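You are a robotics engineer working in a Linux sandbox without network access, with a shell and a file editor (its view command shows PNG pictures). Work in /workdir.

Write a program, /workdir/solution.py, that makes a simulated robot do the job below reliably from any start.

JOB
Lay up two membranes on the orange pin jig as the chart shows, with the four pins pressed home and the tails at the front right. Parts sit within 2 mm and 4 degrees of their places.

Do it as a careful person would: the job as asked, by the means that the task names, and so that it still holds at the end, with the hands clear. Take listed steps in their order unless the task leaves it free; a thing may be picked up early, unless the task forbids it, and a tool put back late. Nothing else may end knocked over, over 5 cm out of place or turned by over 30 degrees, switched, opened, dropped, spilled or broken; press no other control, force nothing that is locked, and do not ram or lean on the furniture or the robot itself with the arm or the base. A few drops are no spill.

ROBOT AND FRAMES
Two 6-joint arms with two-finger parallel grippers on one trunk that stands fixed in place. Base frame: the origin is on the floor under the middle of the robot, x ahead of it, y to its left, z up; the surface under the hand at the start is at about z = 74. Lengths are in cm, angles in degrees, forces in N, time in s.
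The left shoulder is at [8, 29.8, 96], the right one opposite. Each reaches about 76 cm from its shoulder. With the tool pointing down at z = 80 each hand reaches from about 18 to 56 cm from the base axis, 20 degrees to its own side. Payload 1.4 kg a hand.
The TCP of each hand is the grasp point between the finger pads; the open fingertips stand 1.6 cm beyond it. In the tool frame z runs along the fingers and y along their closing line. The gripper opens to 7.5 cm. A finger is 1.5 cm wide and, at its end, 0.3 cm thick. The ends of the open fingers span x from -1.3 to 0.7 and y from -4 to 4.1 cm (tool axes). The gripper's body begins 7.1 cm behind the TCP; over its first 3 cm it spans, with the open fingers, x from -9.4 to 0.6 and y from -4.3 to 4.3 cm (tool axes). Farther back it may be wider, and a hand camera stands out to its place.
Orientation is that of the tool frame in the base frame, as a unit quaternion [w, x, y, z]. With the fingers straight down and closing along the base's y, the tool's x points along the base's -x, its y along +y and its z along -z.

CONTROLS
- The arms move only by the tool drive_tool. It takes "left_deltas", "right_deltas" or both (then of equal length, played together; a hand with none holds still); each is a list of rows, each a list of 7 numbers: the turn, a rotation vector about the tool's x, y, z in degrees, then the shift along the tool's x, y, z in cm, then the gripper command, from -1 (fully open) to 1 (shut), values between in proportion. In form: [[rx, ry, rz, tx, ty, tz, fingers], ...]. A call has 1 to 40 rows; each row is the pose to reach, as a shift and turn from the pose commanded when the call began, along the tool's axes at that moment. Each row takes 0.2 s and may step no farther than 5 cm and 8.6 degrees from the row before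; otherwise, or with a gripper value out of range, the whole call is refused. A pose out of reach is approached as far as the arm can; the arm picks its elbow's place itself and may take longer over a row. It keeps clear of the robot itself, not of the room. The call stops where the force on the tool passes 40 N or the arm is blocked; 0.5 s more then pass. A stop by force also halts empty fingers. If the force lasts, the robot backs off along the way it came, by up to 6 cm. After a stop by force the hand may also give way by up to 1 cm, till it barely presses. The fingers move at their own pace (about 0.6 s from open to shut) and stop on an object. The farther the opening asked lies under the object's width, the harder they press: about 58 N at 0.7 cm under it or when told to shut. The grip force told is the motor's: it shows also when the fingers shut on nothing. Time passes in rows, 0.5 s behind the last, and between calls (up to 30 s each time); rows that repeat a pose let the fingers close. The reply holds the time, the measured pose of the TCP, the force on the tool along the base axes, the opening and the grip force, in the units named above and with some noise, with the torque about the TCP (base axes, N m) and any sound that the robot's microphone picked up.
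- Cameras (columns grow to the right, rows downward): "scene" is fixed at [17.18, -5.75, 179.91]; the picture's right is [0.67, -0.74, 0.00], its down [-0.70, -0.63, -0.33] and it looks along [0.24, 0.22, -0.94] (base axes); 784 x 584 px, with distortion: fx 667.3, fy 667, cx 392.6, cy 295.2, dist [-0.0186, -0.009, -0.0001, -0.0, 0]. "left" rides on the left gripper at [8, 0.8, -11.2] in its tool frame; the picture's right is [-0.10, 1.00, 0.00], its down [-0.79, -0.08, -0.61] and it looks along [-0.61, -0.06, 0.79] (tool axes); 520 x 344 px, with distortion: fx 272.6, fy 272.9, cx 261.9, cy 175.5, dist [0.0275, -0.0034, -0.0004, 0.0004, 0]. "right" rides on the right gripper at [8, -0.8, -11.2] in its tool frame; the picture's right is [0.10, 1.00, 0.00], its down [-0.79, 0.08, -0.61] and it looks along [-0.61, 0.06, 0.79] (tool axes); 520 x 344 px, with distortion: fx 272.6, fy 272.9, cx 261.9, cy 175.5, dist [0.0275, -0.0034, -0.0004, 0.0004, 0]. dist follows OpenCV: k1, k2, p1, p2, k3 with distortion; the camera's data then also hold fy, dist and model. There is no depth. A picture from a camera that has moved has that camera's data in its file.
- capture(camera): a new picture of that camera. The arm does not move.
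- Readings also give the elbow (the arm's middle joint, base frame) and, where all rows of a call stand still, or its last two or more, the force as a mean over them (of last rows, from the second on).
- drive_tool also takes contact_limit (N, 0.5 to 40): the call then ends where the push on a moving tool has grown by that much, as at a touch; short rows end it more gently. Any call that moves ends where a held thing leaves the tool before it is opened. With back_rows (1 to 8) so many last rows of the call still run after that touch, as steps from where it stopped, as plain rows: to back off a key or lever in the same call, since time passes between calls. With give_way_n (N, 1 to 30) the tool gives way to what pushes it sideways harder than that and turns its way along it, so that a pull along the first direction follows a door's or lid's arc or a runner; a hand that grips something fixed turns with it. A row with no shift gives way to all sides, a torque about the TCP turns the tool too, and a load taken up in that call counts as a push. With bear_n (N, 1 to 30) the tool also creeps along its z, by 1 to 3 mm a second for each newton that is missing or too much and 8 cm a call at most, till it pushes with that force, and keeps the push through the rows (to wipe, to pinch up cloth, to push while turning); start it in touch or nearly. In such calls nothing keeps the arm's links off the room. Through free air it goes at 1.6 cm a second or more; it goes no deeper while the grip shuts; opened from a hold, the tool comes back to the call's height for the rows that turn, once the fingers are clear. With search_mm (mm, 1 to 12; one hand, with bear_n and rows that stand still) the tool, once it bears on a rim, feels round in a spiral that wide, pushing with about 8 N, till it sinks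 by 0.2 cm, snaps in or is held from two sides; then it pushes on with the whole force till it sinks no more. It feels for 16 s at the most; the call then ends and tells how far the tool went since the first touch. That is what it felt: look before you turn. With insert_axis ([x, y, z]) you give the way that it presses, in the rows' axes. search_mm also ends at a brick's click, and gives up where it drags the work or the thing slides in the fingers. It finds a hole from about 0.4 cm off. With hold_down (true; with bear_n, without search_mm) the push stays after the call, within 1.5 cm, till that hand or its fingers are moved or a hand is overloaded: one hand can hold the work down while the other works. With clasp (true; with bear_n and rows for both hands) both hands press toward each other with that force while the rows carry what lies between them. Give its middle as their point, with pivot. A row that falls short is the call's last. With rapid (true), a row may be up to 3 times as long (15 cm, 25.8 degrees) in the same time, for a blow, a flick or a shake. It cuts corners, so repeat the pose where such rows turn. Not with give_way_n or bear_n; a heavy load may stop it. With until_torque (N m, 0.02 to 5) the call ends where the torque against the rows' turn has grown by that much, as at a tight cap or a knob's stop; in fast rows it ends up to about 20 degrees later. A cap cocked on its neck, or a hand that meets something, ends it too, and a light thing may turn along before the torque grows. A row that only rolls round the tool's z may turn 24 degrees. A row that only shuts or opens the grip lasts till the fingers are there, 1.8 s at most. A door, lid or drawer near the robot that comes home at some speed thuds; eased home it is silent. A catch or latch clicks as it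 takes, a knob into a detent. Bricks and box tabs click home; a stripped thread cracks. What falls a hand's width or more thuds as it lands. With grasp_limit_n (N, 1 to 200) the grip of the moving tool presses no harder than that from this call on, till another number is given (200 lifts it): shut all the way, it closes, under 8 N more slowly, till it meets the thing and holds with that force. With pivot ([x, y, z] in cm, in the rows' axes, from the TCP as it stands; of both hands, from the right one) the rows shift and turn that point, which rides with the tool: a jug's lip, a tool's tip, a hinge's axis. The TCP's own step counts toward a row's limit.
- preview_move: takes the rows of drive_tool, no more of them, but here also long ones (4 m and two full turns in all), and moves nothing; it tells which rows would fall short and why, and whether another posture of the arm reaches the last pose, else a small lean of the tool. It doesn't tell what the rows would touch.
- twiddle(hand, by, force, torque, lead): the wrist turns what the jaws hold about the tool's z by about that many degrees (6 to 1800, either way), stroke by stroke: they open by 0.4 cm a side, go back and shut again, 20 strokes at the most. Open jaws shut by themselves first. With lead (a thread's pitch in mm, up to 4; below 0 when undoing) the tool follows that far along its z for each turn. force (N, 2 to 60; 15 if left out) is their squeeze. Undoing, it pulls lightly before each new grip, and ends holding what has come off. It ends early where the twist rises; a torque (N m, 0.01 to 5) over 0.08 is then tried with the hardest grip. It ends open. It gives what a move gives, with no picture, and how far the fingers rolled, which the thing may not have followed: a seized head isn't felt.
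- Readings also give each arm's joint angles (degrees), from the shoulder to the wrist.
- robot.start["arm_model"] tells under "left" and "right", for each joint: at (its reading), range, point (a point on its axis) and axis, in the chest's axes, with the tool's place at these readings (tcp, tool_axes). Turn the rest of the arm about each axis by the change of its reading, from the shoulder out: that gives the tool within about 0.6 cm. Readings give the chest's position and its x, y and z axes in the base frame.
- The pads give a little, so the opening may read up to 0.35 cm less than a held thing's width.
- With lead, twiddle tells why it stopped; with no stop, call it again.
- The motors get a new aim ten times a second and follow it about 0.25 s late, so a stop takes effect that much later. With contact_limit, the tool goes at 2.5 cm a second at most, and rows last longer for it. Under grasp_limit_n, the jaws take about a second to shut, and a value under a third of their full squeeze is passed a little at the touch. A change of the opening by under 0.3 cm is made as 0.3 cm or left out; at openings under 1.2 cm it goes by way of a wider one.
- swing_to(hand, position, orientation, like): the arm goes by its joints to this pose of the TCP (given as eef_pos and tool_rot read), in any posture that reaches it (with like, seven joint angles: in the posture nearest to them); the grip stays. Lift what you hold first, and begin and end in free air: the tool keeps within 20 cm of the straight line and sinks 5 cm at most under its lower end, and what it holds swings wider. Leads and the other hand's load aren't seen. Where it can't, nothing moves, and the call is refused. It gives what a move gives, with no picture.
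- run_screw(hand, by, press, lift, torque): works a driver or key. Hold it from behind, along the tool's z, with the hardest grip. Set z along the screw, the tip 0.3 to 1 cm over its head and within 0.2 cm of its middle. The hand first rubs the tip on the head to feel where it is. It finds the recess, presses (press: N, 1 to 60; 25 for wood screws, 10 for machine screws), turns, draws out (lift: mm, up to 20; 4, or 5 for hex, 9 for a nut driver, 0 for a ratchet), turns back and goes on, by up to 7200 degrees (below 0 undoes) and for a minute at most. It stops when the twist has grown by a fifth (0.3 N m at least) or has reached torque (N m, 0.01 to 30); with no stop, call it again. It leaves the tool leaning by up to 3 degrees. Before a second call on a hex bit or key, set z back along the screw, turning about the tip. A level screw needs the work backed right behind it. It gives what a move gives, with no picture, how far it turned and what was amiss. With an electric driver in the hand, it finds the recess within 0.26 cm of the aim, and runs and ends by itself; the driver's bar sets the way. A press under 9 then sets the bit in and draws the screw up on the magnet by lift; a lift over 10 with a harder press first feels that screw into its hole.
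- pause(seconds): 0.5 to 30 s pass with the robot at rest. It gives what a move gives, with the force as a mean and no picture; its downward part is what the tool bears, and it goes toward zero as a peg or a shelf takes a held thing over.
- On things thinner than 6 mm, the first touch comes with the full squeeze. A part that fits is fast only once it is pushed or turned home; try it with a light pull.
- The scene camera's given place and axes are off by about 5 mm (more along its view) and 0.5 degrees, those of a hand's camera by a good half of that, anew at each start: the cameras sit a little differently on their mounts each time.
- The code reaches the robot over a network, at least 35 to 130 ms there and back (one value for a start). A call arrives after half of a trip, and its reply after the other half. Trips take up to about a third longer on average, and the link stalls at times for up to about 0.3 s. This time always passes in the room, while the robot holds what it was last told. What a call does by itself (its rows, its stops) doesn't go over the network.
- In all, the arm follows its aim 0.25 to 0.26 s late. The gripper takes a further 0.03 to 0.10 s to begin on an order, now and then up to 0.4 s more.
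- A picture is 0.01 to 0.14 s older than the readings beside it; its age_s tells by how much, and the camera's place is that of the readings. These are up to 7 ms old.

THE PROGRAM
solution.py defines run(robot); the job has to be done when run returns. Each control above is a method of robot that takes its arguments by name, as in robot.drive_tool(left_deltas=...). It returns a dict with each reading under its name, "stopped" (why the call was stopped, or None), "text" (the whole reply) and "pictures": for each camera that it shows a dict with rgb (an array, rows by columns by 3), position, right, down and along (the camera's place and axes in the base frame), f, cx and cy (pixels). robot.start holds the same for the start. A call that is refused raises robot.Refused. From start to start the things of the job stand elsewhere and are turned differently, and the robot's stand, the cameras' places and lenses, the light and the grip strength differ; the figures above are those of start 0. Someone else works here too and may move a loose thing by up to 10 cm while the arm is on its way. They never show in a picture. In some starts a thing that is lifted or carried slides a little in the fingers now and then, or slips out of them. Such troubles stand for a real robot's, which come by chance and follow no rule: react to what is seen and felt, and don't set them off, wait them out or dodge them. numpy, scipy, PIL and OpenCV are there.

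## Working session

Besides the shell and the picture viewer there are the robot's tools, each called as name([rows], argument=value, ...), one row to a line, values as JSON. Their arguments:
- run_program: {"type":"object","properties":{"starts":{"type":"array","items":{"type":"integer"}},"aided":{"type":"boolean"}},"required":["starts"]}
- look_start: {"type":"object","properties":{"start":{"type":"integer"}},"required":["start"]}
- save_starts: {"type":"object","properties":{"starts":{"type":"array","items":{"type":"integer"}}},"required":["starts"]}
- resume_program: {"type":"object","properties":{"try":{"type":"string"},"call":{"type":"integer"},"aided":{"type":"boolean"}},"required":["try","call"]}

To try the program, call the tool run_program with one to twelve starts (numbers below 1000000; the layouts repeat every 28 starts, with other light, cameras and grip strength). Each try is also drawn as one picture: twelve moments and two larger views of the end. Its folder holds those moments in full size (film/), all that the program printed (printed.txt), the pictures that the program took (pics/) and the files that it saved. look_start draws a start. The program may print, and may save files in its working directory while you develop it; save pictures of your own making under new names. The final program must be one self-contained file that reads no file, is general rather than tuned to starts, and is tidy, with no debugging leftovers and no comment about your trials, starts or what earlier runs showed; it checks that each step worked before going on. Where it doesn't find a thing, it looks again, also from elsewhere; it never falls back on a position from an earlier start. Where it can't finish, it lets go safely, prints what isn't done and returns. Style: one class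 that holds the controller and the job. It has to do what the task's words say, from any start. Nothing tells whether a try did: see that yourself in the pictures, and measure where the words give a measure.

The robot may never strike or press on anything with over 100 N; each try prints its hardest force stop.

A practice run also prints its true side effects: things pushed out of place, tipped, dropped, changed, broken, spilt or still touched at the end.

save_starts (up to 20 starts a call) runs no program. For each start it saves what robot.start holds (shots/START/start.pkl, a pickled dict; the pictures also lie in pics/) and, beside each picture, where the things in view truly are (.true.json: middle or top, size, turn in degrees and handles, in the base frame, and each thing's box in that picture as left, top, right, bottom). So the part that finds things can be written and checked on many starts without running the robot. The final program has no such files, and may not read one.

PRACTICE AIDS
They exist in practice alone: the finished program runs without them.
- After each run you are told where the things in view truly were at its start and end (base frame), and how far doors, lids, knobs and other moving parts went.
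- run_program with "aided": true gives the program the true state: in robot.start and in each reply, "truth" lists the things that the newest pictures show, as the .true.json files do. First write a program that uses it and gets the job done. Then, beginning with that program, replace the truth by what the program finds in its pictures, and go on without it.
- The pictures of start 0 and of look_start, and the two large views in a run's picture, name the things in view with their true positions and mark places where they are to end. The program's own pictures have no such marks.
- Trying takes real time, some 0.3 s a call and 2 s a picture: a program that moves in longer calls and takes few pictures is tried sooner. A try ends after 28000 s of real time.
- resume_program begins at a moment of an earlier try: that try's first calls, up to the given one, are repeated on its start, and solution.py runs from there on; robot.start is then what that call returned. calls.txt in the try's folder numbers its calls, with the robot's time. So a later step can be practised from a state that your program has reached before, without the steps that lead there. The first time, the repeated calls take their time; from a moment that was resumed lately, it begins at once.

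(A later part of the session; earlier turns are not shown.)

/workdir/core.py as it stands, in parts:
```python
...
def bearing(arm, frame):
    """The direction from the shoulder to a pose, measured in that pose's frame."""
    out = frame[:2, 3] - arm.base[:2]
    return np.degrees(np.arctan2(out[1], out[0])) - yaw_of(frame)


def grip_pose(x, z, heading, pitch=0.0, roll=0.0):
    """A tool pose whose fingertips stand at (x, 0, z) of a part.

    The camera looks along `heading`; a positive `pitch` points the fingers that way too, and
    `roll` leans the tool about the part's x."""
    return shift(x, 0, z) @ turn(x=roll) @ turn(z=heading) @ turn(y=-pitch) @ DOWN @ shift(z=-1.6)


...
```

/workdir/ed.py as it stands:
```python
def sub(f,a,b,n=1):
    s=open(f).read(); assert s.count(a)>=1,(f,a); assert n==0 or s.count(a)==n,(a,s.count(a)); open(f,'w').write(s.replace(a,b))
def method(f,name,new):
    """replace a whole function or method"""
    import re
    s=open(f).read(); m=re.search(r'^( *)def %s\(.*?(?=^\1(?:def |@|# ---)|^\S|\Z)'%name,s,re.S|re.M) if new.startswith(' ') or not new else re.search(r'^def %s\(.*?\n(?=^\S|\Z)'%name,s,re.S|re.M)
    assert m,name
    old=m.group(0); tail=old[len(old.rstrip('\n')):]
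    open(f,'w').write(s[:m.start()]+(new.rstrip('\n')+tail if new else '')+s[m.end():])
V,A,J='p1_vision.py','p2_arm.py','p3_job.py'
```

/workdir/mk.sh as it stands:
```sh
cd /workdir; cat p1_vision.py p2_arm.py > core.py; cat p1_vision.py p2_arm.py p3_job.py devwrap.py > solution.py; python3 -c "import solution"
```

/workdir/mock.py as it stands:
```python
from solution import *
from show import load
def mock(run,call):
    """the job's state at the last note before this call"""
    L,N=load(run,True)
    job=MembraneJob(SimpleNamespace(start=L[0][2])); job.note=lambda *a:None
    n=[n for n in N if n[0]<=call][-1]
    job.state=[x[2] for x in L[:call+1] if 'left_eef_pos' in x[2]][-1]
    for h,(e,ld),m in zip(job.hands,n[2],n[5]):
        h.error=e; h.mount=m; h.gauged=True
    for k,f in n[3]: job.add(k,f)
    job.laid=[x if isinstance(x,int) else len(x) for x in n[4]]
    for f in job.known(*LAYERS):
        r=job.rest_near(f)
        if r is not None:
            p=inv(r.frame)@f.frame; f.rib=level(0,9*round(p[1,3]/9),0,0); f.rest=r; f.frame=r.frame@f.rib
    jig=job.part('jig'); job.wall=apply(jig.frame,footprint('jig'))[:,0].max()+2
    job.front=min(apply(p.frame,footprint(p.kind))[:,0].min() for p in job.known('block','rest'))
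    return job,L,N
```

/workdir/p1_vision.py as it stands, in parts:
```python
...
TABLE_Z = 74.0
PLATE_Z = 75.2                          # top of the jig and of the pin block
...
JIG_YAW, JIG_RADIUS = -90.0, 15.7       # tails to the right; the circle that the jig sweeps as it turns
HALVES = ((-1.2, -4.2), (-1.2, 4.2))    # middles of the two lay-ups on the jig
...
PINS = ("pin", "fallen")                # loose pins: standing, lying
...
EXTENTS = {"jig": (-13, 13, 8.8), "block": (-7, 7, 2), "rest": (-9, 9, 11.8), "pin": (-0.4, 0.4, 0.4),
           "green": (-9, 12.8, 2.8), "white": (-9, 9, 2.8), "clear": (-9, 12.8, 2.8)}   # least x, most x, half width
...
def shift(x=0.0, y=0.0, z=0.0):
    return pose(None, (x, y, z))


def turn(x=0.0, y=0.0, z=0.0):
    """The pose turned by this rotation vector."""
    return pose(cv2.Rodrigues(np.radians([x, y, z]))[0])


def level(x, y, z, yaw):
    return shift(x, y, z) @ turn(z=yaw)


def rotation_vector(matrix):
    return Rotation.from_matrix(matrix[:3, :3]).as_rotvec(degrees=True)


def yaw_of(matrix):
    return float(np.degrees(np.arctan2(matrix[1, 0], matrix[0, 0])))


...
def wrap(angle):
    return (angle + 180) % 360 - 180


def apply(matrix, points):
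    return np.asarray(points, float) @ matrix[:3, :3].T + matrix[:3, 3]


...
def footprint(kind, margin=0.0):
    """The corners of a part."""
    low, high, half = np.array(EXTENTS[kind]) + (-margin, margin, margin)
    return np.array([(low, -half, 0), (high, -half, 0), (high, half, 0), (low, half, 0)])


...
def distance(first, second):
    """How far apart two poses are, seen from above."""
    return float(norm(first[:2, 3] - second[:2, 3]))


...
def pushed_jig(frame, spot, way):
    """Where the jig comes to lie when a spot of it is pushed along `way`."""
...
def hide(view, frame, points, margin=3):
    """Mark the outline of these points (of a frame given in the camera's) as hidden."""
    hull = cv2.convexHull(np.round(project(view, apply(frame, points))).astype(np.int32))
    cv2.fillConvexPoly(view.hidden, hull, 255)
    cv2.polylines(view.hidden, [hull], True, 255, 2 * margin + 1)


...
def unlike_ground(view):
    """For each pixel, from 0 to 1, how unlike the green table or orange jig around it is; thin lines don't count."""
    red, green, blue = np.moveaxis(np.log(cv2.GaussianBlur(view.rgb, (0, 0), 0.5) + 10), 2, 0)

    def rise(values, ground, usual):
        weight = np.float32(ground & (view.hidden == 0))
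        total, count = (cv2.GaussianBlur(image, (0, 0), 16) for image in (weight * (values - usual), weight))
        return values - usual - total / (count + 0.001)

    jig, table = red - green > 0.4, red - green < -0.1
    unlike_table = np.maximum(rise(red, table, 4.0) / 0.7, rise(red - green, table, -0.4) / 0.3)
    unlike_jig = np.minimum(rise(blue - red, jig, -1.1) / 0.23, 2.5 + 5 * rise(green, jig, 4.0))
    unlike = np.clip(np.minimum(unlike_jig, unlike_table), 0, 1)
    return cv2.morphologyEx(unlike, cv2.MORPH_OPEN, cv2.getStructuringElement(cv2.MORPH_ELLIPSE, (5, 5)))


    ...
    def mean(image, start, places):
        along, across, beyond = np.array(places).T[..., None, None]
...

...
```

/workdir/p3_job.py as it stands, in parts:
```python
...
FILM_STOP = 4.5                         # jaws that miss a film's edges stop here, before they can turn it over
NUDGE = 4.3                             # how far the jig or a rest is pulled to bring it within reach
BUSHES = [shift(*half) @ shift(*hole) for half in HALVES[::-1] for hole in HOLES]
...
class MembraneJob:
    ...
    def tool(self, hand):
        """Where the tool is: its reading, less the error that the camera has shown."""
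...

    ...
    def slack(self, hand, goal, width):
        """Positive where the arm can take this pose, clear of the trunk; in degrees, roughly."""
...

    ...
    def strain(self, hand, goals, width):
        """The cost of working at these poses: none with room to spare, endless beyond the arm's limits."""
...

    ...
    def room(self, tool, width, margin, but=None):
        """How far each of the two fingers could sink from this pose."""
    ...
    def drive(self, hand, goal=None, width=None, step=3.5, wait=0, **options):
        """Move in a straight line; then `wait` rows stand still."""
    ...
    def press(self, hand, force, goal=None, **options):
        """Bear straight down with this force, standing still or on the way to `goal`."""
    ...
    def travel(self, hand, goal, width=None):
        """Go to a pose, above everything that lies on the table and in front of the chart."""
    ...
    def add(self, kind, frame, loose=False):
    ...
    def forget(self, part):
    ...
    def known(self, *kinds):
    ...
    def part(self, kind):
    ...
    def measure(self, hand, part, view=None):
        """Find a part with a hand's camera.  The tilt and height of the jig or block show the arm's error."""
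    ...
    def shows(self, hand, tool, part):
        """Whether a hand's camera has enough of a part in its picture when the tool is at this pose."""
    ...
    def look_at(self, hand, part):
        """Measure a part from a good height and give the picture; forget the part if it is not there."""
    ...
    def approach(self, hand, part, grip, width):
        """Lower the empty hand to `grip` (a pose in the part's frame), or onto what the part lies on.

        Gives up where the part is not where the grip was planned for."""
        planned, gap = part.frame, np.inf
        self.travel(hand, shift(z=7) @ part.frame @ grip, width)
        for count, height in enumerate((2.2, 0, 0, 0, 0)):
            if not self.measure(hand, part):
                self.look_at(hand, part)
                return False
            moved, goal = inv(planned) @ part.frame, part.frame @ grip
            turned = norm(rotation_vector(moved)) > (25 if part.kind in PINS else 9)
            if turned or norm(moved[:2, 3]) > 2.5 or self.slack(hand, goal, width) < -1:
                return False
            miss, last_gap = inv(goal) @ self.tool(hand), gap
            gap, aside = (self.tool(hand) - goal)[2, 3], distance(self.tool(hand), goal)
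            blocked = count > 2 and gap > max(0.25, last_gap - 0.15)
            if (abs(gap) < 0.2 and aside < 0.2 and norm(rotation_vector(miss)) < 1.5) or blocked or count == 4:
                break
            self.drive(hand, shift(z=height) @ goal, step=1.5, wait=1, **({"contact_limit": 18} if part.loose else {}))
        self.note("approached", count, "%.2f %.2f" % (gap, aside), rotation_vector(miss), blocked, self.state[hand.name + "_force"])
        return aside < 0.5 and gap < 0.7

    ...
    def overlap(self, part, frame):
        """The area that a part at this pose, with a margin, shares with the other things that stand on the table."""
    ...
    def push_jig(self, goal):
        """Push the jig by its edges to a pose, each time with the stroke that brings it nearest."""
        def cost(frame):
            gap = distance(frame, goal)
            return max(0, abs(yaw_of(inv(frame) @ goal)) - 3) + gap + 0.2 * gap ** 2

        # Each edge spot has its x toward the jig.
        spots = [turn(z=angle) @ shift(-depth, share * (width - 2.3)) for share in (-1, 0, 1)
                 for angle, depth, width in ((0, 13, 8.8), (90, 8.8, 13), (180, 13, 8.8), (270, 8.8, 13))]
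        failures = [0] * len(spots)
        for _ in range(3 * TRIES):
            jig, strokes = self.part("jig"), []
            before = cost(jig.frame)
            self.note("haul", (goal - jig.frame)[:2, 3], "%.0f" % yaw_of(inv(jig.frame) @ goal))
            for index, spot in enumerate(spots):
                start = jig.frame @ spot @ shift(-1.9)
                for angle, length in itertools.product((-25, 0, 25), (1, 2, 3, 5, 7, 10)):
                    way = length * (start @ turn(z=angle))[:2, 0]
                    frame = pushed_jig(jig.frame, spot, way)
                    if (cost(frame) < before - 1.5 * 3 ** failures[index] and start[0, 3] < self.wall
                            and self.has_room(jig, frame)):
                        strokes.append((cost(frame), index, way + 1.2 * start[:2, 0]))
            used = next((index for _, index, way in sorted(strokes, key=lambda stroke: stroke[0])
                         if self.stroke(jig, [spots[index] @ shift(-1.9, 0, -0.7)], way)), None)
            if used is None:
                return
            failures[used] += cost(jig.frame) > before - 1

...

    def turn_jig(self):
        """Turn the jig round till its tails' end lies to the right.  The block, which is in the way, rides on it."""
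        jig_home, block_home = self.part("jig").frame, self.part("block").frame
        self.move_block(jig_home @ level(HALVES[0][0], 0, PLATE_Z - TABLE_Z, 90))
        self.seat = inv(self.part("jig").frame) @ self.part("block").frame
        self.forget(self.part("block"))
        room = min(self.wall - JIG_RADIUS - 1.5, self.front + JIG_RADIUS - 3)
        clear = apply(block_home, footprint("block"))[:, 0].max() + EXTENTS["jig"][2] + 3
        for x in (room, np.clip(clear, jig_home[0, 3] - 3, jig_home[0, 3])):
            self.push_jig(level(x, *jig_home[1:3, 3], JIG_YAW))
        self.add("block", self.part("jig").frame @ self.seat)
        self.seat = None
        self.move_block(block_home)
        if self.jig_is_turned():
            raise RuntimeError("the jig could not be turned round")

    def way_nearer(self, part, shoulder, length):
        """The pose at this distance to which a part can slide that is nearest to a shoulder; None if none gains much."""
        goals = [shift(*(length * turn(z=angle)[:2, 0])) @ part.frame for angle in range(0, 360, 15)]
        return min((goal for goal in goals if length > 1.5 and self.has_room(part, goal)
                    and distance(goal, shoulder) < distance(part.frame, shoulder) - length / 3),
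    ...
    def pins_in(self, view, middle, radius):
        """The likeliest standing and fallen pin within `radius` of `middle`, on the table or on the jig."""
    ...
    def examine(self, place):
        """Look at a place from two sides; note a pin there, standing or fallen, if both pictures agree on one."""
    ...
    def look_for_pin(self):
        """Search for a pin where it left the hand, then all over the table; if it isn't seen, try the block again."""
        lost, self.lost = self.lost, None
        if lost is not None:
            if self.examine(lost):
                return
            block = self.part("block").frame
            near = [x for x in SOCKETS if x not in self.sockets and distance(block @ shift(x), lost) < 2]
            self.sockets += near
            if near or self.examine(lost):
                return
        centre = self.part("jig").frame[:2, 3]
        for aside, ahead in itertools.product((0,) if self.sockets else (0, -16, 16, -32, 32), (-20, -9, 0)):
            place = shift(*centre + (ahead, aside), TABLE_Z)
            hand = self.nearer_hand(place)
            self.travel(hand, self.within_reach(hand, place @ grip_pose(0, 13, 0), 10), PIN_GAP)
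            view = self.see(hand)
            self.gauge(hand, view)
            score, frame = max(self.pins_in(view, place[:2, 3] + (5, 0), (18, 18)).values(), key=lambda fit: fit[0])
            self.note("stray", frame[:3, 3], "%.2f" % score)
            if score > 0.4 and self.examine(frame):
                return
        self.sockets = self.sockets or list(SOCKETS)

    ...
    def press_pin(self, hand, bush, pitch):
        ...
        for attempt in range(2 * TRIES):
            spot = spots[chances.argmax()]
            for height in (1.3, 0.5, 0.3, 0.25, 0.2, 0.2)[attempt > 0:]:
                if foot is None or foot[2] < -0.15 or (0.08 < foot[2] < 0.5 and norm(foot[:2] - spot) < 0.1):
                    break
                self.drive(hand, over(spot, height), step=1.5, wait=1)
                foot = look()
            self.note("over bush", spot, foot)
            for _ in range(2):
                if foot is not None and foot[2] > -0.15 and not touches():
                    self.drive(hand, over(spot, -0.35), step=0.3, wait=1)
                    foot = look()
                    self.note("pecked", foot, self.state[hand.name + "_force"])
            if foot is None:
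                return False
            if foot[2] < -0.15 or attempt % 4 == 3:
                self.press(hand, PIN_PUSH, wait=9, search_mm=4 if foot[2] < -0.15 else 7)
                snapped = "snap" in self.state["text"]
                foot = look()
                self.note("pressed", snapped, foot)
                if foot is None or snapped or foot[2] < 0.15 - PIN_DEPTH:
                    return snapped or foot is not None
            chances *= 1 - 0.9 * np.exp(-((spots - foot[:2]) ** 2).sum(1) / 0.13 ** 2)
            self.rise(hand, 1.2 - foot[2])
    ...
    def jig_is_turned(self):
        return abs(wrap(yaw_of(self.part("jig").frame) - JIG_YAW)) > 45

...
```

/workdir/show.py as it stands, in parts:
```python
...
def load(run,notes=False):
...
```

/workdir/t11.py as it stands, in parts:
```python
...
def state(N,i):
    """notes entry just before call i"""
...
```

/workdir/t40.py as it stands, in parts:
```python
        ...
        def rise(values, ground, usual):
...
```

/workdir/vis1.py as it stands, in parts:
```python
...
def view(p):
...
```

View /workdir/pics/a.png

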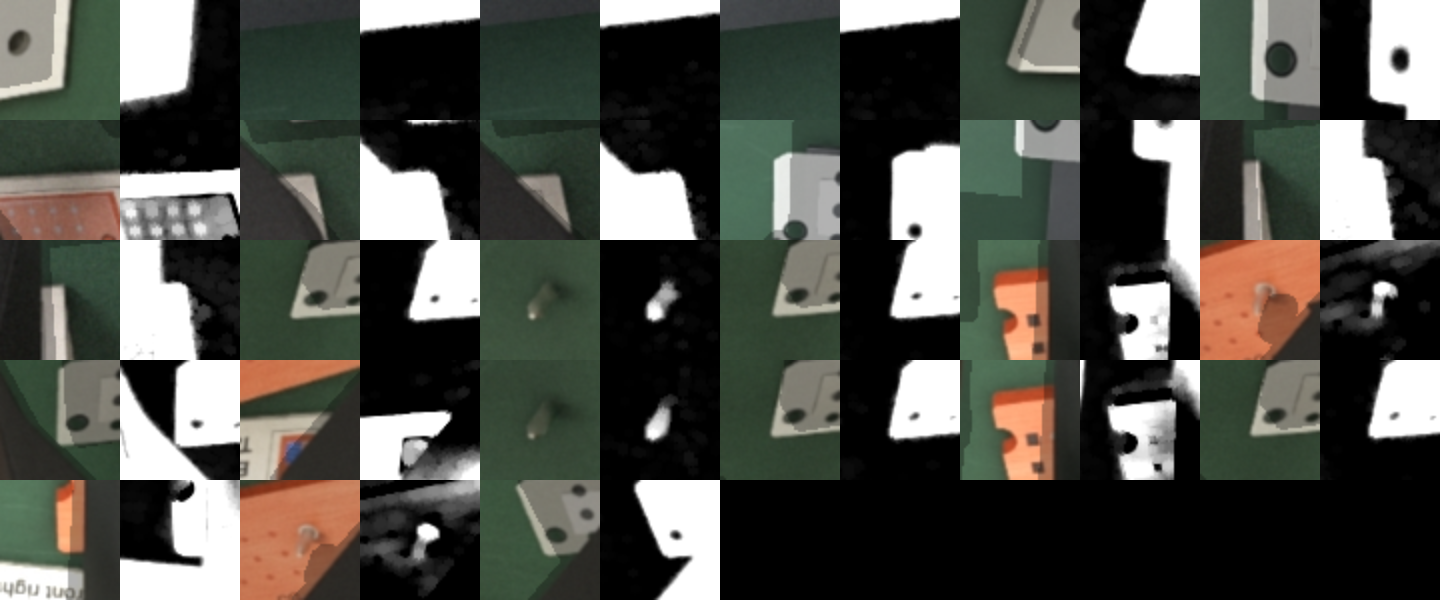

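```bash
cd /workdir && cat > e61.py <<'EOF'
from ed import *
sub(V,'rise(red - green, table, -0.4) / 0.3)','rise(red - green, table, -0.4) / 0.18)')
sub(J,'''            score, frame = max(self.pins_in(view, place[:2, 3] + (5, 0), (18, 18)).values(), key=lambda fit: fit[0])
            self.note("stray", frame[:3, 3], "%.2f" % score)
            if score > 0.4 and self.examine(frame):
                return
''','''            for _ in range(2):
                found = self.pins_in(view, place[:2, 3] + (5, 0), (18, 18))
                score, frame = max(found.values(), key=lambda entry: entry[0])
                self.note("stray", frame[:3, 3], "%.2f" % score)
                if score > 0.4 and self.examine(frame):
                    return
                hide(view, inv(view.pose) @ frame, footprint("pin", 2.5))
''')
method(J,'stroke','''    def plan_stroke(self, part, spots, way):
        """The hand and the pose at one of these spots of a part from which it best moves along `way`; or None."""
        choices = []
        for spot, heading, pitch in itertools.product(spots, range(0, 360, 45), (0, 15, 30)):
            grip = spot @ grip_pose(0, 0, heading, pitch)
            rooms = [self.room(part.frame @ grip, 0, margin).min() for margin in (0.3, 0.7)]
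            for hand in self.hands if rooms[0] > -0.35 else ():
                cost = max(self.strain(hand, [shift(*move, height) @ part.frame @ grip for height in (0, 3)], 0)
                           for move in ((0, 0), way))
                if np.isfinite(cost):
                    blind = sum(not self.shows(hand, shift(z=height) @ part.frame @ grip, part) for height in (0, 7))
                    aside = abs(wrap(heading - bearing(hand.arm, part.frame @ spot)))
                    cost += 1.5 * blind + pitch / 15 + aside / 60 + hand.parked + (rooms[1] < -0.35)
                    choices.append((cost, hand, grip))
        cost, hand, grip = min(choices, key=lambda choice: choice[0], default=(np.inf, None, None))
        self.note("stroke", part.kind, hand and hand.name, hand and grip[:3, 3], way, "%.1f" % cost) if cost <= 7 else 0
        return (hand, grip) if cost <= 7 else None

    def stroke(self, part, spots, way, force=None):
        """Lower the shut fingertips to one of these spots of a part and move them along `way`.

        With a `force` they bear down meanwhile.  False if no hand can get there and reach so far."""
        plan = self.plan_stroke(part, spots, way)
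        if plan is None:
            return False
        hand, grip = plan
        if self.approach(hand, part, grip, 0):
            start = part.frame  # dev
            if force:
                self.press(hand, force, wait=5)
                self.press(hand, force, shift(*way) @ self.tool(hand))
            else:
                self.drive(hand, shift(*way) @ part.frame @ grip, step=0.6)
            self.note("  force", self.state[hand.name + "_force"])
            hand.watched = None
            self.drive(hand, shift(*(-0.5 * way / norm(way)), 4) @ self.tool(hand), step=1.0)
            if not (self.shows(hand, self.tool(hand), part) and self.measure(hand, part)):
                self.look_at(hand, part)
            self.note("pull", (part.frame - start)[:3, 3], "%.1f" % yaw_of(inv(start) @ part.frame))
        return True
''')
sub(J,'''        planned, gap = part.frame, np.inf
        self.travel(hand, shift(z=7) @ part.frame @ grip, width)
        for count, height in enumerate((2.2, 0, 0, 0, 0)):
            if not self.measure(hand, part):
                self.look_at(hand, part)
                return False
''','''        planned, gap, above = part.frame, np.inf, shift(z=7) @ part.frame @ grip
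        if part.kind == "jig" and not self.shows(hand, above, part):
            inward = (part.frame - above)[:2, 3]
            self.travel(hand, shift(*(9 * inward / norm(inward)), 2) @ above, width)
            self.measure(hand, part)
        self.travel(hand, shift(z=7) @ part.frame @ grip, width)
        for count, height in enumerate((2.2, 0, 0, 0, 0)):
            blind = part.kind == "jig" and not self.shows(hand, self.tool(hand), part)
            if not (blind or self.measure(hand, part)):
                self.look_at(hand, part)
                return False
''')
EOF
python3 e61.py; sh mk.sh; sed -n 385,412p runs/042_start2/out.txt | head -0; awk '$1>=377 && $1<=407' runs/042_start2/out.txt | cut -c1-190; grep -h -B0 -A14 -E "stroke jig" runs/042_start2/out.txt runs/042_start25/out.txt runs/042_start21/out.txt | grep -E "stroke|pull" | cut -c1-90 > /tmp/st.txt
```

```text
377 measure left jig fit 1.00 n 113 [1. 1. 1. 0.] tilt 0.9 d [ 0.   0.  -0.2] moved [-0.37  3.97  0.  ] 16.2 at [41.69 -1.26 75.2 ] 179
377 pull [-0.84 -3.9   0.  ] 16.2
377 haul [0.44 2.93] 91
377 stroke jig right [-10.13  11.27   0.69] [ 4.45 10.17] 4.5
381 measure right jig fit 0.98 n 192 [1.   0.99 0.95 0.  ] tilt 0.6 d [ 0.   -0.   -0.04] moved [-0.76 -1.93  0.  ] 0.9 at [42.49  0.65 75.2 ] 180
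383 measure right jig fit 0.93 n 175 [0.98 0.92 0.9  0.  ] tilt 0.1 d [0.   0.   0.06] moved [ 0.17 -0.16  0.  ] 0.2 at [42.32  0.81 75.2 ] 180
385 measure right jig fit 0.92 n 170 [0.98 0.92 0.88 0.  ] tilt 0.1 d [0.   0.   0.02] moved [0.04 0.03 0.  ] -0.0 at [42.29  0.78 75.2 ] 180
387 measure right jig fit 0.89 n 160 [0.98 0.89 0.83 0.  ] tilt 0.2 d [ 0.    0.   -0.07] moved [-0.05  0.05  0.  ] -0.2 at [42.33  0.73 75.2 ] 180
389 measure right jig fit 0.90 n 163 [0.98 0.88 0.87 0.  ] tilt 0.2 d [-0.    0.    0.03] moved [-0.17  0.07  0.  ] -0.2 at [42.5   0.66 75.2 ] 179
389 approached 4 -0.02 0.11 [ 0.02 -0.01  0.05] False [-2.0, -1.5, -0.3]
390   force [1.8, 0.5, 1.4]
392 measure right jig fit 0.98 n 155 [1.   1.   0.94 0.  ] tilt 0.4 d [ 0.    0.   -0.22] moved [ 0.11 -2.91  0.  ] 11.5 at [42.42  3.56 75.2 ] -169
392 pull [-0.08  2.91  0.  ] 11.5
392 haul [-0.29 -1.89] 79
392 stroke jig right [ 10.99 -10.41   0.85] [ -2.2  -10.88] 1.1
396 measure right jig fit 0.98 n 117 [1.   1.   0.92 0.  ] tilt 2.0 d [ 0.   0.  -0.5] moved [1.47 2.45 0.  ] -0.4 at [41.44  0.88 75.2 ] -169
396 haul [0.69 0.8 ] 79
396 stroke jig right [-9.9  10.7   0.69] [1.52 7.96] 4.1
400 measure right jig fit 0.98 n 98 [1.   1.   0.94 0.  ] tilt 1.7 d [0.  0.  0.8] moved [-1.47 -2.14  0.  ] 0.3 at [42.49  3.25 75.2 ] -169
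400 haul [-0.36 -1.57] 79
400 stroke jig right [ 10.99 -10.41   0.85] [ -2.21 -10.88] 1.1
402 measure right jig fit 0.98 n 124 [1.   1.   0.93 0.  ] tilt 1.4 d [ 0.    0.   -0.81] moved [1.49 2.1  0.  ] -0.2 at [41.43  0.9  75.2 ] -169
402 haul [0.7  0.77] 79
402 stroke jig right [-9.9  10.7   0.69] [1.51 7.96] 4.1
405 measure right jig fit 0.97 n 101 [1.   1.   0.93 0.  ] tilt 1.4 d [0.   0.   0.83] moved [-1.4  -2.18  0.  ] 0.3 at [42.4  3.3 75.2] -169
405 haul [-0.28 -1.63] 79
405 stroke jig right [ 10.99 -10.41   0.85] [ -2.19 -10.88] 1.1
407 measure right jig fit 0.97 n 124 [1.   1.   0.86 0.  ] tilt 1.5 d [ 0.    0.   -0.79] moved [1.44 2.16 0.  ] -0.4 at [41.41  0.9  75.2 ] -169
407 haul [0.72 0.77] 79
407 stroke jig right [14.9  6.5  0.9] [ 7.96 -1.52] 0.9
```

```bash
cd /workdir && cat > e62.py <<'EOF'
from ed import *
sub(J,'''            turned = norm(rotation_vector(moved)) > (25 if part.kind in PINS else 9)
            if turned or norm(moved[:2, 3]) > 2.5 or self.slack(hand, goal, width) < -1:
''','''            turned = norm(rotation_vector(moved)) > (25 if part.kind in PINS else 9 if part.loose else 12)
            if turned or norm(moved[:2, 3]) > (2.5 if part.loose else 4.5) or self.slack(hand, goal, width) < -1:
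''')
sub(J,'strokes.append((cost(frame), index, way + 1.2 * start[:2, 0]))','strokes.append((cost(frame), index, way * (1 + LAG / length) + 1.2 * start[:2, 0]))')
sub(J,'''NUDGE = 4.3  ''','''LAG = 1.2                               # how far pushing fingertips trail the hand, whose wrist is soft
NUDGE = 4.3  ''')
EOF
python3 e62.py; sh mk.sh; cat > t43.py <<'EOF'
from mock import *
import sys,time
def sim(run,call,seed,verbose=False):
    job,L,N=mock(run,call); rng=np.random.default_rng(seed); job.pins=[0,1,2,3]; job.sockets=[]
    for h in job.hands: h.parked=True
    jig=job.part('jig'); jig.frame=shift(*rng.normal(0,0.5,2))@jig.frame; count=[0]
    def stroke(part,spots,way,force=None):
        p=job.plan_stroke(part,spots,way)
        if p is None: return False
        count[0]+=1
        for h in job.hands: h.parked=h is not p[0]
        if rng.random()<0.05: return True
        sp=spots[0]@shift(1.9,0,0.7); w=way-1.2*(part.frame@sp)[:2,0]; w=w*max(0,1-rng.uniform(0.7,2.4)/norm(w))
        f=pushed_jig(part.frame,sp,w); part.frame=shift(*rng.normal(0,0.5,2))@f@turn(z=rng.normal(0,0.1)*norm(w))
        if verbose: print(sp[:2,3],way,part.frame[:2,3],'%.0f'%yaw_of(part.frame))
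        return True
    job.stroke=stroke
    ends=[]
    def move_block(goal): job.part('block').frame=goal; ends.append(goal)
    job.move_block=move_block; home=jig.frame; bh=job.part('block').frame
    try: job.turn_jig()
    except RuntimeError as e: print(e)
    print(run,seed,'strokes',count[0],'yaw %.0f'%yaw_of(jig.frame),(jig.frame-home)[:2,3],'block',(ends[-1]-bh)[:2,3],'overlap %.1f'%job.overlap(job.part('block'),ends[-1]),flush=True)
if __name__=='__main__':
    for seed in range(int(sys.argv[1]),int(sys.argv[2])):
        sim('42_25',166,seed); sim('42_2',291,seed)
EOF
time python3 t43.py 0 6
```

```text
42_25 0 strokes 15 yaw -91 [0.53 1.37] block [0. 0.] overlap 0.0
42_2 0 strokes 13 yaw -93 [-3.81 -0.29] block [0. 0.] overlap 0.0
42_25 1 strokes 12 yaw -91 [-0.18 -0.32] block [0. 0.] overlap 0.0
42_2 1 strokes 12 yaw -90 [-3.9  -0.23] block [0. 0.] overlap 0.0
42_25 2 strokes 14 yaw -89 [-0.11  0.41] block [0. 0.] overlap 0.0
42_2 2 strokes 12 yaw -91 [-3.38  0.63] block [0. 0.] overlap 0.0
42_25 3 strokes 15 yaw -89 [ 1.41 -0.41] block [0. 0.] overlap 0.0
42_2 3 strokes 14 yaw -93 [-3.41 -1.97] block [0. 0.] overlap 0.0
the jig could not be turned round
42_25 4 strokes 5 yaw -178 [-1.83 -6.15] block [0. 0.] overlap 70.2
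42_2 4 strokes 12 yaw -93 [-2.36 -0.4 ] block [0. 0.] overlap 0.0
42_25 5 strokes 16 yaw -91 [-1.18  0.21] block [0. 0.] overlap 1.5
42_2 5 strokes 14 yaw -93 [-3.18  0.79] block [0. 0.] overlap 0.0
real	0m26.457s
user	0m26.164s
sys	0m0.416s
```

```bash
cd /workdir && cat > t44.py <<'EOF'
from t43 import *
sim('42_25',166,4,True)
job,L,N=mock('42_25',166); print(job.front,job.wall,[(p.kind,p.frame[:2,3],round(yaw_of(p.frame))) for p in job.known('rest','block','jig')])
EOF
python3 t44.py; time python3 t43.py 6 20 | awk '{print $1,$2,$4,$6,$7,$8,$9,$NF}' | paste - - 
```

```text
[10.7 -8.8] [-11.49   4.37] [39.9   7.11] 112
[10.7 -8.8] [-12.3    0.15] [35.29  6.9 ] 131
[-10.7   8.8] [11.65  3.95] [38.96  9.93] 148
[10.7 -8.8] [ -6.58 -10.51] [36.88  2.71] 165
[13.   6.5] [ 9.67 -7.59] [44.08 -0.64] -178
the jig could not be turned round
42_25 4 strokes 5 yaw -178 [-1.83 -6.15] block [0. 0.] overlap 70.2
30.343115903342845 57.448051060267474 [('jig', array([46.24,  5.6 ]), 92), ('block', array([32.94, -0.65]), -85), ('rest', array([ 43.89, -20.35]), -81), ('rest', array([42.9 , 36.31]), -89)]
42_25 6 13 -92 [-1.4 -0.03] block 0.0	42_2 6 14 -89 [-1.63 -1.09] block 0.0
42_25 7 11 -92 [-0.34 1.23] block 0.0	42_2 7 11 -92 [-3.52 0.41] block 0.0
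42_25 8 13 -90 [ 0.55 -0.44] 0.0	42_2 8 12 -89 [-2.8 1.08] block 0.0
42_25 9 14 -87 [0.12 0.76] block 0.0	42_2 9 14 -88 [-3.44 -0.08] block 0.0
42_25 10 12 -92 [-0.75 -0.66] block 1.2	42_2 10 14 -88 [-2.19 0.73] block 0.0
42_25 11 15 -92 [-1. -0.22] block 0.0	42_2 11 14 -89 [-2.87 0.17] block 0.0
42_25 12 14 -93 [-1.18 -0.4 ] 1.1	42_2 12 11 -92 [-4.02 0.31] block 0.0
the jig not turned round   round	42_25 13 0 92 [0. 0.] block 0.0
42_2 13 13 -89 [-4.04 0.77] block 0.0	42_25 14 14 -88 [0.14 0.2 ] 0.0
42_2 14 12 -90 [-2.63 0.42] block 0.0	42_25 15 12 -87 [-0.75 0.97] block 0.0
42_2 15 11 -93 [-2.75 0.23] block 0.0	42_25 16 14 -93 [-0.69 0.97] block 0.2
42_2 16 10 -90 [-3.97 -0.52] block 0.0	42_25 17 13 -90 [ 0.06 -0.29] 0.0
42_2 17 15 -93 [-2.73 0.8 ] 0.0	42_25 18 13 -90 [-0.04 0.49] block 0.0
42_2 18 14 -89 [-3.53 0.29] block 0.0	42_25 19 12 -92 [-0.87 0.25] block 0.1
42_2 19 12 -90 [-3.42 1.29] block 0.0	
real	0m59.684s
user	0m59.255s
sys	0m0.590s
```

```bash
cd /workdir && python3 - <<'EOF'
import json,glob
for n in range(28):
    T=[]
    for f in glob.glob(f'shots/{n}/pics/*.true.json'):
        d=json.load(open(f)); T+=d if isinstance(d,list) else d['things']
    j=[t for t in T if t['name']=='pin jig'][0]; c=[t for t in T if 'chart' in t['name']]
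    print(n,j['centre'][:2],j['yaw'],c and (c[0]['centre'],c[0]['size'],c[0]['yaw'],c[0]['tilt']))
EOF
python3 show.py 42_25 2 1.0 1 42_2:1
```

```text
0 [48.5, 19.0] -90.0 []
1 [53.5, -1.0] -90.0 []
2 [52.9, 2.2] 103.0 []
3 [43.5, 9.0] -90.0 ([71.7, 17.2, 87.3], [42.0, 19.3, 26.5], -87.0, 0)
4 [38.5, 19.0] -90.0 ([66.3, 14.9, 87.3], [42.0, 19.3, 26.5], -89.0, 0)
5 [43.5, 9.0] -90.0 ([70.0, 14.4, 87.3], [42.0, 19.3, 26.5], -94.0, 0)
6 [43.5, 14.0] -90.0 ([70.8, 15.6, 87.3], [42.0, 19.3, 26.5], -91.0, 0)
7 [48.5, 9.0] -90.0 ([72.6, 11.0, 87.3], [42.0, 19.3, 26.5], -82.0, 0)
8 [43.5, -1.0] -90.0 ([69.9, -0.6, 87.3], [42.0, 19.3, 26.5], -88.0, 0)
9 [51.5, 10.2] -80.0 ([76.1, 13.5, 87.3], [42.0, 19.3, 26.5], -89.0, 0)
10 [43.5, 14.0] -90.0 ([68.7, 18.9, 87.3], [42.0, 19.3, 26.5], -95.0, 0)
11 [43.5, 14.0] -90.0 ([71.2, 22.9, 87.3], [42.0, 19.3, 26.5], -92.0, 0)
12 [48.5, 4.0] -90.0 ([71.3, 14.8, 87.3], [42.0, 19.3, 26.5], -87.0, 0)
13 [48.5, 4.0] -90.0 []
14 [43.5, 19.0] -90.0 []
15 [48.5, 4.0] -90.0 []
16 [38.5, 9.0] -90.0 ([60.8, 15.3, 87.3], [42.0, 19.3, 26.5], -90.0, 0)
17 [48.5, 4.0] -90.0 []
18 [43.5, 14.0] -90.0 ([70.5, 21.7, 87.3], [42.0, 19.3, 26.5], -90.0, 0)
19 [48.5, 9.0] -90.0 ([75.9, 9.2, 87.3], [42.0, 19.3, 26.5], -92.0, 0)
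20 [46.9, 6.0] -76.0 ([72.3, 2.2, 87.3], [42.0, 19.3, 26.5], -91.0, 0)
21 [53.5, 19.0] -90.0 []
22 [48.5, 4.0] -90.0 []
23 [48.5, 19.0] -90.0 ([73.7, 10.9, 87.3], [42.0, 19.3, 26.5], -86.0, 0)
24 [45.8, 7.0] -90.0 ([68.8, 13.6, 87.3], [42.0, 19.3, 26.5], -83.0, 0)
25 [47.1, 5.0] 92.0 []
26 [38.5, 9.0] -90.0 ([66.5, 10.0, 87.3], [42.0, 19.3, 26.5], -91.0, 0)
27 [48.5, 14.0] -90.0 ([74.2, 17.2, 87.3], [42.0, 19.3, 26.5], -89.0, 0)
```

View /workdir/pics/a.png

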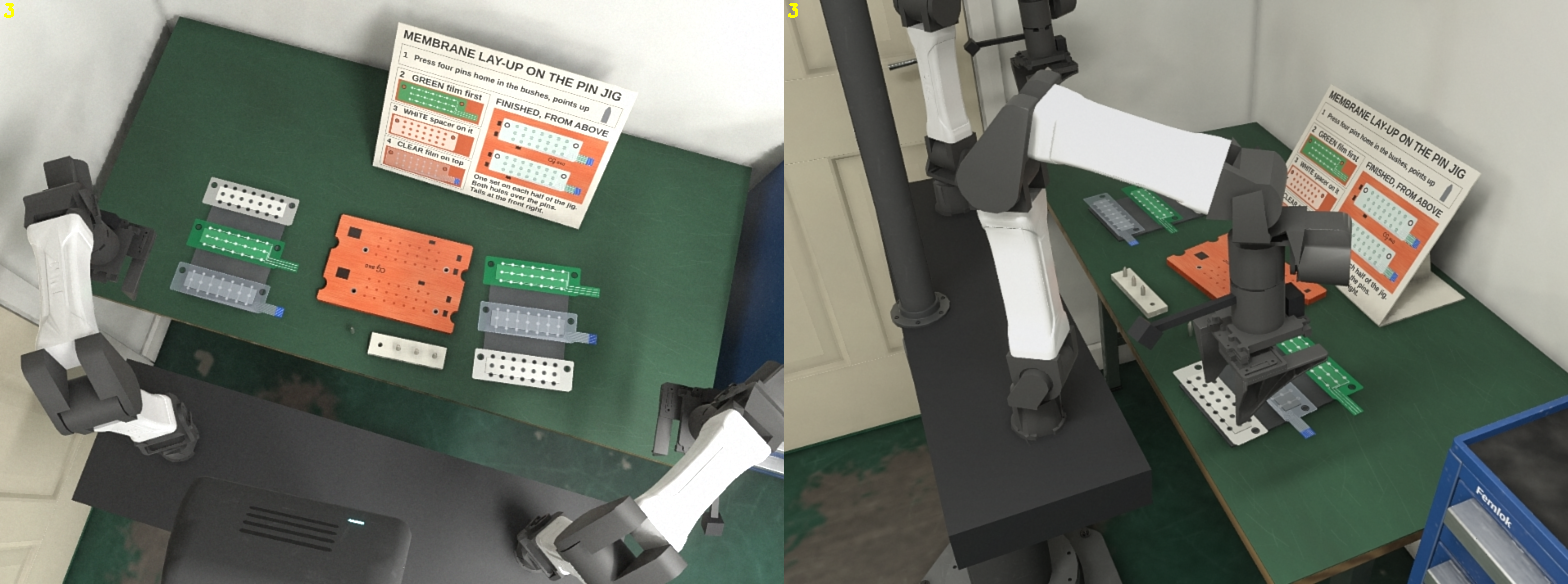

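```bash
cd /workdir && cat > e63.py <<'EOF'
from ed import *
method(J,'turn_jig','''    def turn_jig(self):
        """Turn the jig round till its tails' end lies to the right.  The block, which is in the way, rides on it."""
        (x, y), home = self.part("jig").frame[:2, 3], self.part("block").frame
        self.move_block(self.part("jig").frame @ level(HALVES[0][0], 0, PLATE_Z - TABLE_Z, 90))
        self.seat = inv(self.part("jig").frame) @ self.part("block").frame
        self.forget(self.part("block"))
        midway = np.clip(np.mean([rest.frame[1, 3] for rest in self.known("rest")]), y - 3, y + 3)
        room = level(min(self.wall - JIG_RADIUS - 1.5, self.front + JIG_RADIUS - 3), midway, PLATE_Z, JIG_YAW)
        for ahead, aside in ((0, 0), (-3, 0), (0, 3), (0, -3), (0, 0)):
            if abs(yaw_of(inv(self.part("jig").frame) @ room)) > 10:
                self.push_jig(shift(ahead, aside) @ room)
        clear = apply(home, footprint("block"))[:, 0].max() + EXTENTS["jig"][2] + 3
        self.push_jig(level(np.clip(clear, x - 3, x), y, PLATE_Z, JIG_YAW))
        block = self.add("block", self.part("jig").frame @ self.seat)
        self.seat = None
        places = [shift(-back, aside) @ home for back in (0, 1, 2) for aside in (0, -1.5, 1.5, -3, 3)]
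        self.move_block(min(places, key=lambda place: self.overlap(block, place) + distance(place, home)))
        if self.jig_is_turned():
            raise RuntimeError("the jig could not be turned round")
''')
sub(J,'''return abs(wrap(yaw_of(self.part("jig").frame) - JIG_YAW)) > 45''','''return abs(wrap(yaw_of(self.part("jig").frame) - JIG_YAW)) > 30''')
sub('t43.py','''        if verbose:''','''        job.wall=max(job.wall,part.frame[0,3]+10.8)
        if verbose:''')
sub('t43.py','''count=[0]''','''count=[0]; job.wall=apply(jig.frame,footprint('jig'))[:,0].max()+2''')
EOF
python3 e63.py; sh mk.sh; (python3 t43.py 0 20 > /tmp/a.txt &  python3 t43.py 20 40 > /tmp/b.txt; wait); cat /tmp/a.txt /tmp/b.txt | tr -d '[]' | awk '/strokes/{n++; s+=$4; if ($6<-98||$6>-82||$NF>2||$7*$7+$8*$8>22) print} END{print n,s/n}'
```

```text
80 13.2
```

run_program(starts=[25,30,53], aided=true)

```text
start 25: the program ran to its end; ended at 628 s after 471 calls; force stops 0; side effects: none; picture: runs/043_start25/film.png
truly, at the start (base frame, cm): pin jig middle [47.1, 5.0, 74.6], turned 92.0 degrees; clear keypad film middle [34.7, 33.6, 76.0], turned -89.0 degrees; green keypad film middle [43.7, 33.7, 76.0], turned -89.0 degrees; white spacer film middle [52.7, 35.7, 76.0], turned -89.0 degrees; white spacer film middle [35.6, -22.4, 76.0], turned -82.0 degrees; clear keypad film middle [44.8, -23.0, 76.0], turned -82.0 degrees; green keypad film middle [53.7, -21.7, 76.0], turned -82.0 degrees; register pin middle [34.0, 9.5, 75.5], turned -38.0 degrees; register pin middle [33.2, 0.4, 75.7], turned -86.0 degrees; register pin middle [33.4, -3.0, 75.7], turned -86.0 degrees; register pin middle [33.7, -6.4, 75.7], turned -86.0 degrees; pin block middle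 [33.3, -1.3, 74.6], turned -86.0 degrees; film rest middle [44.6, -21.1, 75.0], turned -82.0 degrees; film rest middle [43.7, 35.6, 75.0], turned -89.0 degrees
truly, at the end (base frame, cm): pin jig middle [46.6, 5.0, 74.6], turned -92.0 degrees; clear keypad film middle [50.8, 4.2, 75.4], turned -92.0 degrees; green keypad film middle [50.8, 4.2, 75.2], turned -92.0 degrees; white spacer film middle [50.8, 6.1, 75.3], turned -92.0 degrees; white spacer film middle [42.5, 6.4, 75.3], turned -92.0 degrees; clear keypad film middle [42.5, 4.5, 75.4], turned -92.0 degrees; green keypad film middle [42.4, 4.4, 75.2], turned -92.0 degrees; register pin middle [43.5, -1.6, 75.7], turned 152.0 degrees; register pin middle [51.9, -1.8, 75.7], turned 69.0 degrees; register pin middle [44.0, 14.2, 75.7], turned 105.0 degrees; register pin middle [52.4, 14.0, 75.7], turned 114.0 degrees; film rest middle [43.7, 35.6, 75.0], turned -89.0 degrees; film rest middle [44.6, -21.1, 75.0], turned -82.0 degrees

start 30: the program ran to its end; ended at 751 s after 559 calls; force stops 0; side effects: none; picture: runs/043_start30/film.png
truly, at the start (base frame, cm): pin jig middle [52.9, 2.2, 74.6], turned 103.0 degrees; clear keypad film middle [37.5, 29.6, 76.0], turned -83.0 degrees; green keypad film middle [46.4, 30.6, 76.0], turned -83.0 degrees; white spacer film middle [55.2, 33.6, 76.0], turned -83.0 degrees; white spacer film middle [33.4, -27.0, 76.0], turned -83.0 degrees; clear keypad film middle [42.6, -27.8, 76.0], turned -83.0 degrees; green keypad film middle [51.5, -26.7, 76.0], turned -83.0 degrees; register pin middle [32.2, 10.4, 75.7], turned -82.0 degrees; register pin middle [32.7, 7.1, 75.7], turned -82.0 degrees; register pin middle [33.2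, 3.7, 75.7], turned -82.0 degrees; register pin middle [36.8, -9.1, 75.5], turned -173.0 degrees; pin block middle [32.9, 5.4, 74.6], turned -82.0 degrees; film rest middle [42.3, -25.9, 75.0], turned -83.0 degrees; film rest middle [46.2, 32.5, 75.0], turned -83.0 degrees
truly, at the end (base frame, cm): pin jig middle [49.3, 4.0, 74.6], turned -83.0 degrees; clear keypad film middle [53.6, 3.8, 75.4], turned -83.0 degrees; green keypad film middle [53.6, 3.9, 75.2], turned -83.0 degrees; white spacer film middle [45.0, 4.8, 75.3], turned -83.0 degrees; white spacer film middle [53.3, 5.7, 75.3], turned -83.0 degrees; clear keypad film middle [45.2, 2.9, 75.4], turned -83.0 degrees; green keypad film middle [45.2, 2.9, 75.2], turned -83.0 degrees; register pin middle [45.3, 12.7, 75.7], turned 101.0 degrees; register pin middle [55.6, -2.0, 75.7], turned 61.0 degrees; register pin middle [53.7, 13.7, 75.7], turned 113.0 degrees; register pin middle [47.2, -3.0, 75.8], turned 28.0 degrees; door lever middle [8.9, 72.2, 102.1], turned to -0.0 degrees (shut 0.0, open 40.0); film rest middle [46.2, 32.5, 75.0], turned -83.0 degrees; film rest middle [42.3, -25.9, 75.0], turned -83.0 degrees
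truly, parts that move: door lever turns from 0 (shut) to 40 (open) degrees: -0 at the start, -0 to -0 on the way, -0 at the end

start 53: the program ran to its end; ended at 663 s after 483 calls; force stops 1, the hardest at 40 N; side effects: none; picture: runs/043_start53/film.png
truly, at the start (base frame, cm): pin jig middle [47.1, 5.0, 74.6], turned 92.0 degrees; clear keypad film middle [34.7, 33.6, 76.0], turned -89.0 degrees; green keypad film middle [43.7, 33.7, 76.0], turned -89.0 degrees; white spacer film middle [52.7, 35.7, 76.0], turned -89.0 degrees; white spacer film middle [35.6, -22.4, 76.0], turned -82.0 degrees; clear keypad film middle [44.8, -23.0, 76.0], turned -82.0 degrees; green keypad film middle [53.7, -21.7, 76.0], turned -82.0 degrees; register pin middle [34.0, 9.5, 75.5], turned -38.0 degrees; register pin middle [33.2, 0.4, 75.7], turned -86.0 degrees; register pin middle [33.4, -3.0, 75.7], turned -86.0 degrees; register pin middle [33.7, -6.4, 75.7], turned -86.0 degrees; pin block middle [33.3, -1.3, 74.6], turned -86.0 degrees; film rest middle [44.6, -21.1, 75.0], turned -82.0 degrees; film rest middle [43.7, 35.6, 75.0], turned -89.0 degrees
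truly, at the end (base frame, cm): pin jig middle [46.0, 5.5, 74.6], turned -90.0 degrees; clear keypad film middle [50.3, 4.8, 75.4], turned -90.0 degrees; green keypad film middle [50.3, 4.8, 75.2], turned -90.0 degrees; white spacer film middle [50.3, 6.7, 75.3], turned -90.0 degrees; white spacer film middle [41.9, 6.8, 75.3], turned -90.0 degrees; clear keypad film middle [41.9, 4.8, 75.4], turned -90.0 degrees; green keypad film middle [41.9, 4.9, 75.2], turned -90.0 degrees; register pin middle [43.1, -1.1, 75.7], turned 153.0 degrees; register pin middle [51.5, -1.2, 75.7], turned 69.0 degrees; register pin middle [43.2, 14.7, 75.7], turned 121.0 degrees; register pin middle [51.6, 14.6, 75.7], turned 117.0 degrees; film rest middle [43.7, 35.6, 75.0], turned -89.0 degrees; door lever middle [8.9, 72.2, 102.1], turned to -0.0 degrees (shut 0.0, open 40.0); film rest middle [44.6, -21.1, 75.0], turned -82.0 degrees
truly, parts that move: door lever turns from 0 (shut) to 40 (open) degrees: -0 at the start, -0 to -0 on the way, -0 at the end
```

```bash
cd /workdir; python3 chk.py 43; grep -B8 -A4 -E "^   #.*force" runs/043_start53/out.txt | grep -v bears | cut -c1-220 | head -40; python3 - <<'EOF'
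import sys; sys.path.insert(0,'/workdir')
from show import load
import numpy as np
L=load('43_30'); last=None
for i,(n,k,r) in enumerate(L):
    T=r.get('truth'); T=T['things'] if isinstance(T,dict) else T or []
    z=[(t['centre'],t['foot_top_z']) for t in T if t['name']=='register pin' and t['centre'][2]>75.75 and t['centre'][2]<76.0]
    s=[x[0][2] for x in z]
    if z and s!=last: print(i,n,z)
    if z: last=s
EOF
grep -E "pressed|block plan|film plan| laid " runs/043_start30/out.txt | cut -c1-100
```

```text
043_start25 469 cpu 66 pecks 7 plans 6 44:empty 106:examine-pin
043_start30 557 cpu 119 pecks 9 plans 7 25:empty 144:examine-pin 430:mf 438:mf
043_start53 481 cpu 82 pecks 5 plans 6 50:empty 116:examine-pin 214:FORCE
204 measure left jig fit 1.00 n 115 [1. 1. 1. 0.] tilt 0.6 d [ 0.   -0.   -0.02] moved [-0.18  4.44  0.  ] 19.6 at [37.21  4.14 75.2 ] 160
204 pull [-2.72 -3.51  0.  ] 19.6
204 haul [2.93 2.99] 110
204 stroke jig right [-10.13  11.27   0.69] [8.41 8.98] 3.1
209 measure right jig fit 0.99 n 188 [1.   0.99 0.98 0.  ] tilt 2.6 d [-0.    0.    0.72] moved [-0.49 -0.81  0.  ] -0.5 at [37.95  4.73 75.2 ] 159
211 measure right jig fit 0.89 n 164 [0.98 0.85 0.84 0.  ] tilt 0.3 d [0.   0.   0.06] moved [ 0.06 -0.05  0.  ] -0.0 at [37.91  4.79 75.2 ] 159
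213 measure right jig fit 0.84 n 141 [0.98 0.79 0.77 0.  ] tilt 0.2 d [0.   0.   0.08] moved [ 0.03 -0.01  0.  ] 0.1 at [37.89  4.81 75.2 ] 159
213 approached 2 0.02 0.13 [ 0.01 -0.21  0.22] False [0.0, 0.1, 2.7]
   # 214 drive_tool ['stopped in row 20 (right hand): the force on the tool passed its limit at 40 N (the readings are from after the stop); the commanded pose is now the measured one']
214   force [-1.1, -1.9, 4.3]
216 measure right jig fit 1.00 n 190 [1. 1. 1. 0.] tilt 2.3 d [ 0.    0.   -0.64] moved [-0.03 -0.58  0.  ] 3.3 at [38.13  5.34 75.2 ] 162
216 pull [0.23 0.53 0.  ] 3.3
216 haul [2.02 1.8 ] 108
173 drive_tool [([54.3, 9.4, 75.8], [74.3, 77.3])]
68 pressed True [ 0.01 -0.01 -1.04]
100 pressed True [-0.    0.02 -1.06]
130 pressed True [ 0.03 -0.09 -1.01]
174 pressed True [ 0.04  0.11 -0.94]
176 block plan left [-0.75  0.    0.71] 3.034890654614928
369 block plan left [ 0.41 -0.    0.85] 1.9690983156541484
389 film plan green right 0 (0, 0.85, 180, 28, 0, False) False 2.8
417 laid green fit 0.94 [ 0.06 -0.04 -0.02] 
417 film plan green left 1 (0, 0.85, 0, 28, 0, False) False 3.0
452 laid green fit 0.90 [ 0.08 -0.11 -0.06] 
452 film plan white left 0 (0, 0.85, 0, 0, 0, False) False 0.0
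478 laid white fit 0.95 [ 0.05 -0.02  0.06] 
478 film plan white left 1 (-5, 0.85, 0, 28, 0, False) False 4.6
505 laid white fit 0.95 [ 0.04 -0.05 -0.04] 
505 film plan clear right 0 (0, 0.85, 180, 28, 0, False) False 2.9
533 laid clear fit 0.79 [ 0.16 -0.02  0.3 ] 
533 film plan clear left 1 (0, 0.85, 0, 28, 0, False) False 2.9
536 film plan clear left 1 (0, 0.85, 0, 28, 0, False) False 3.5
557 laid clear fit 0.73 [ 0.38 -0.06  0.37] 
```

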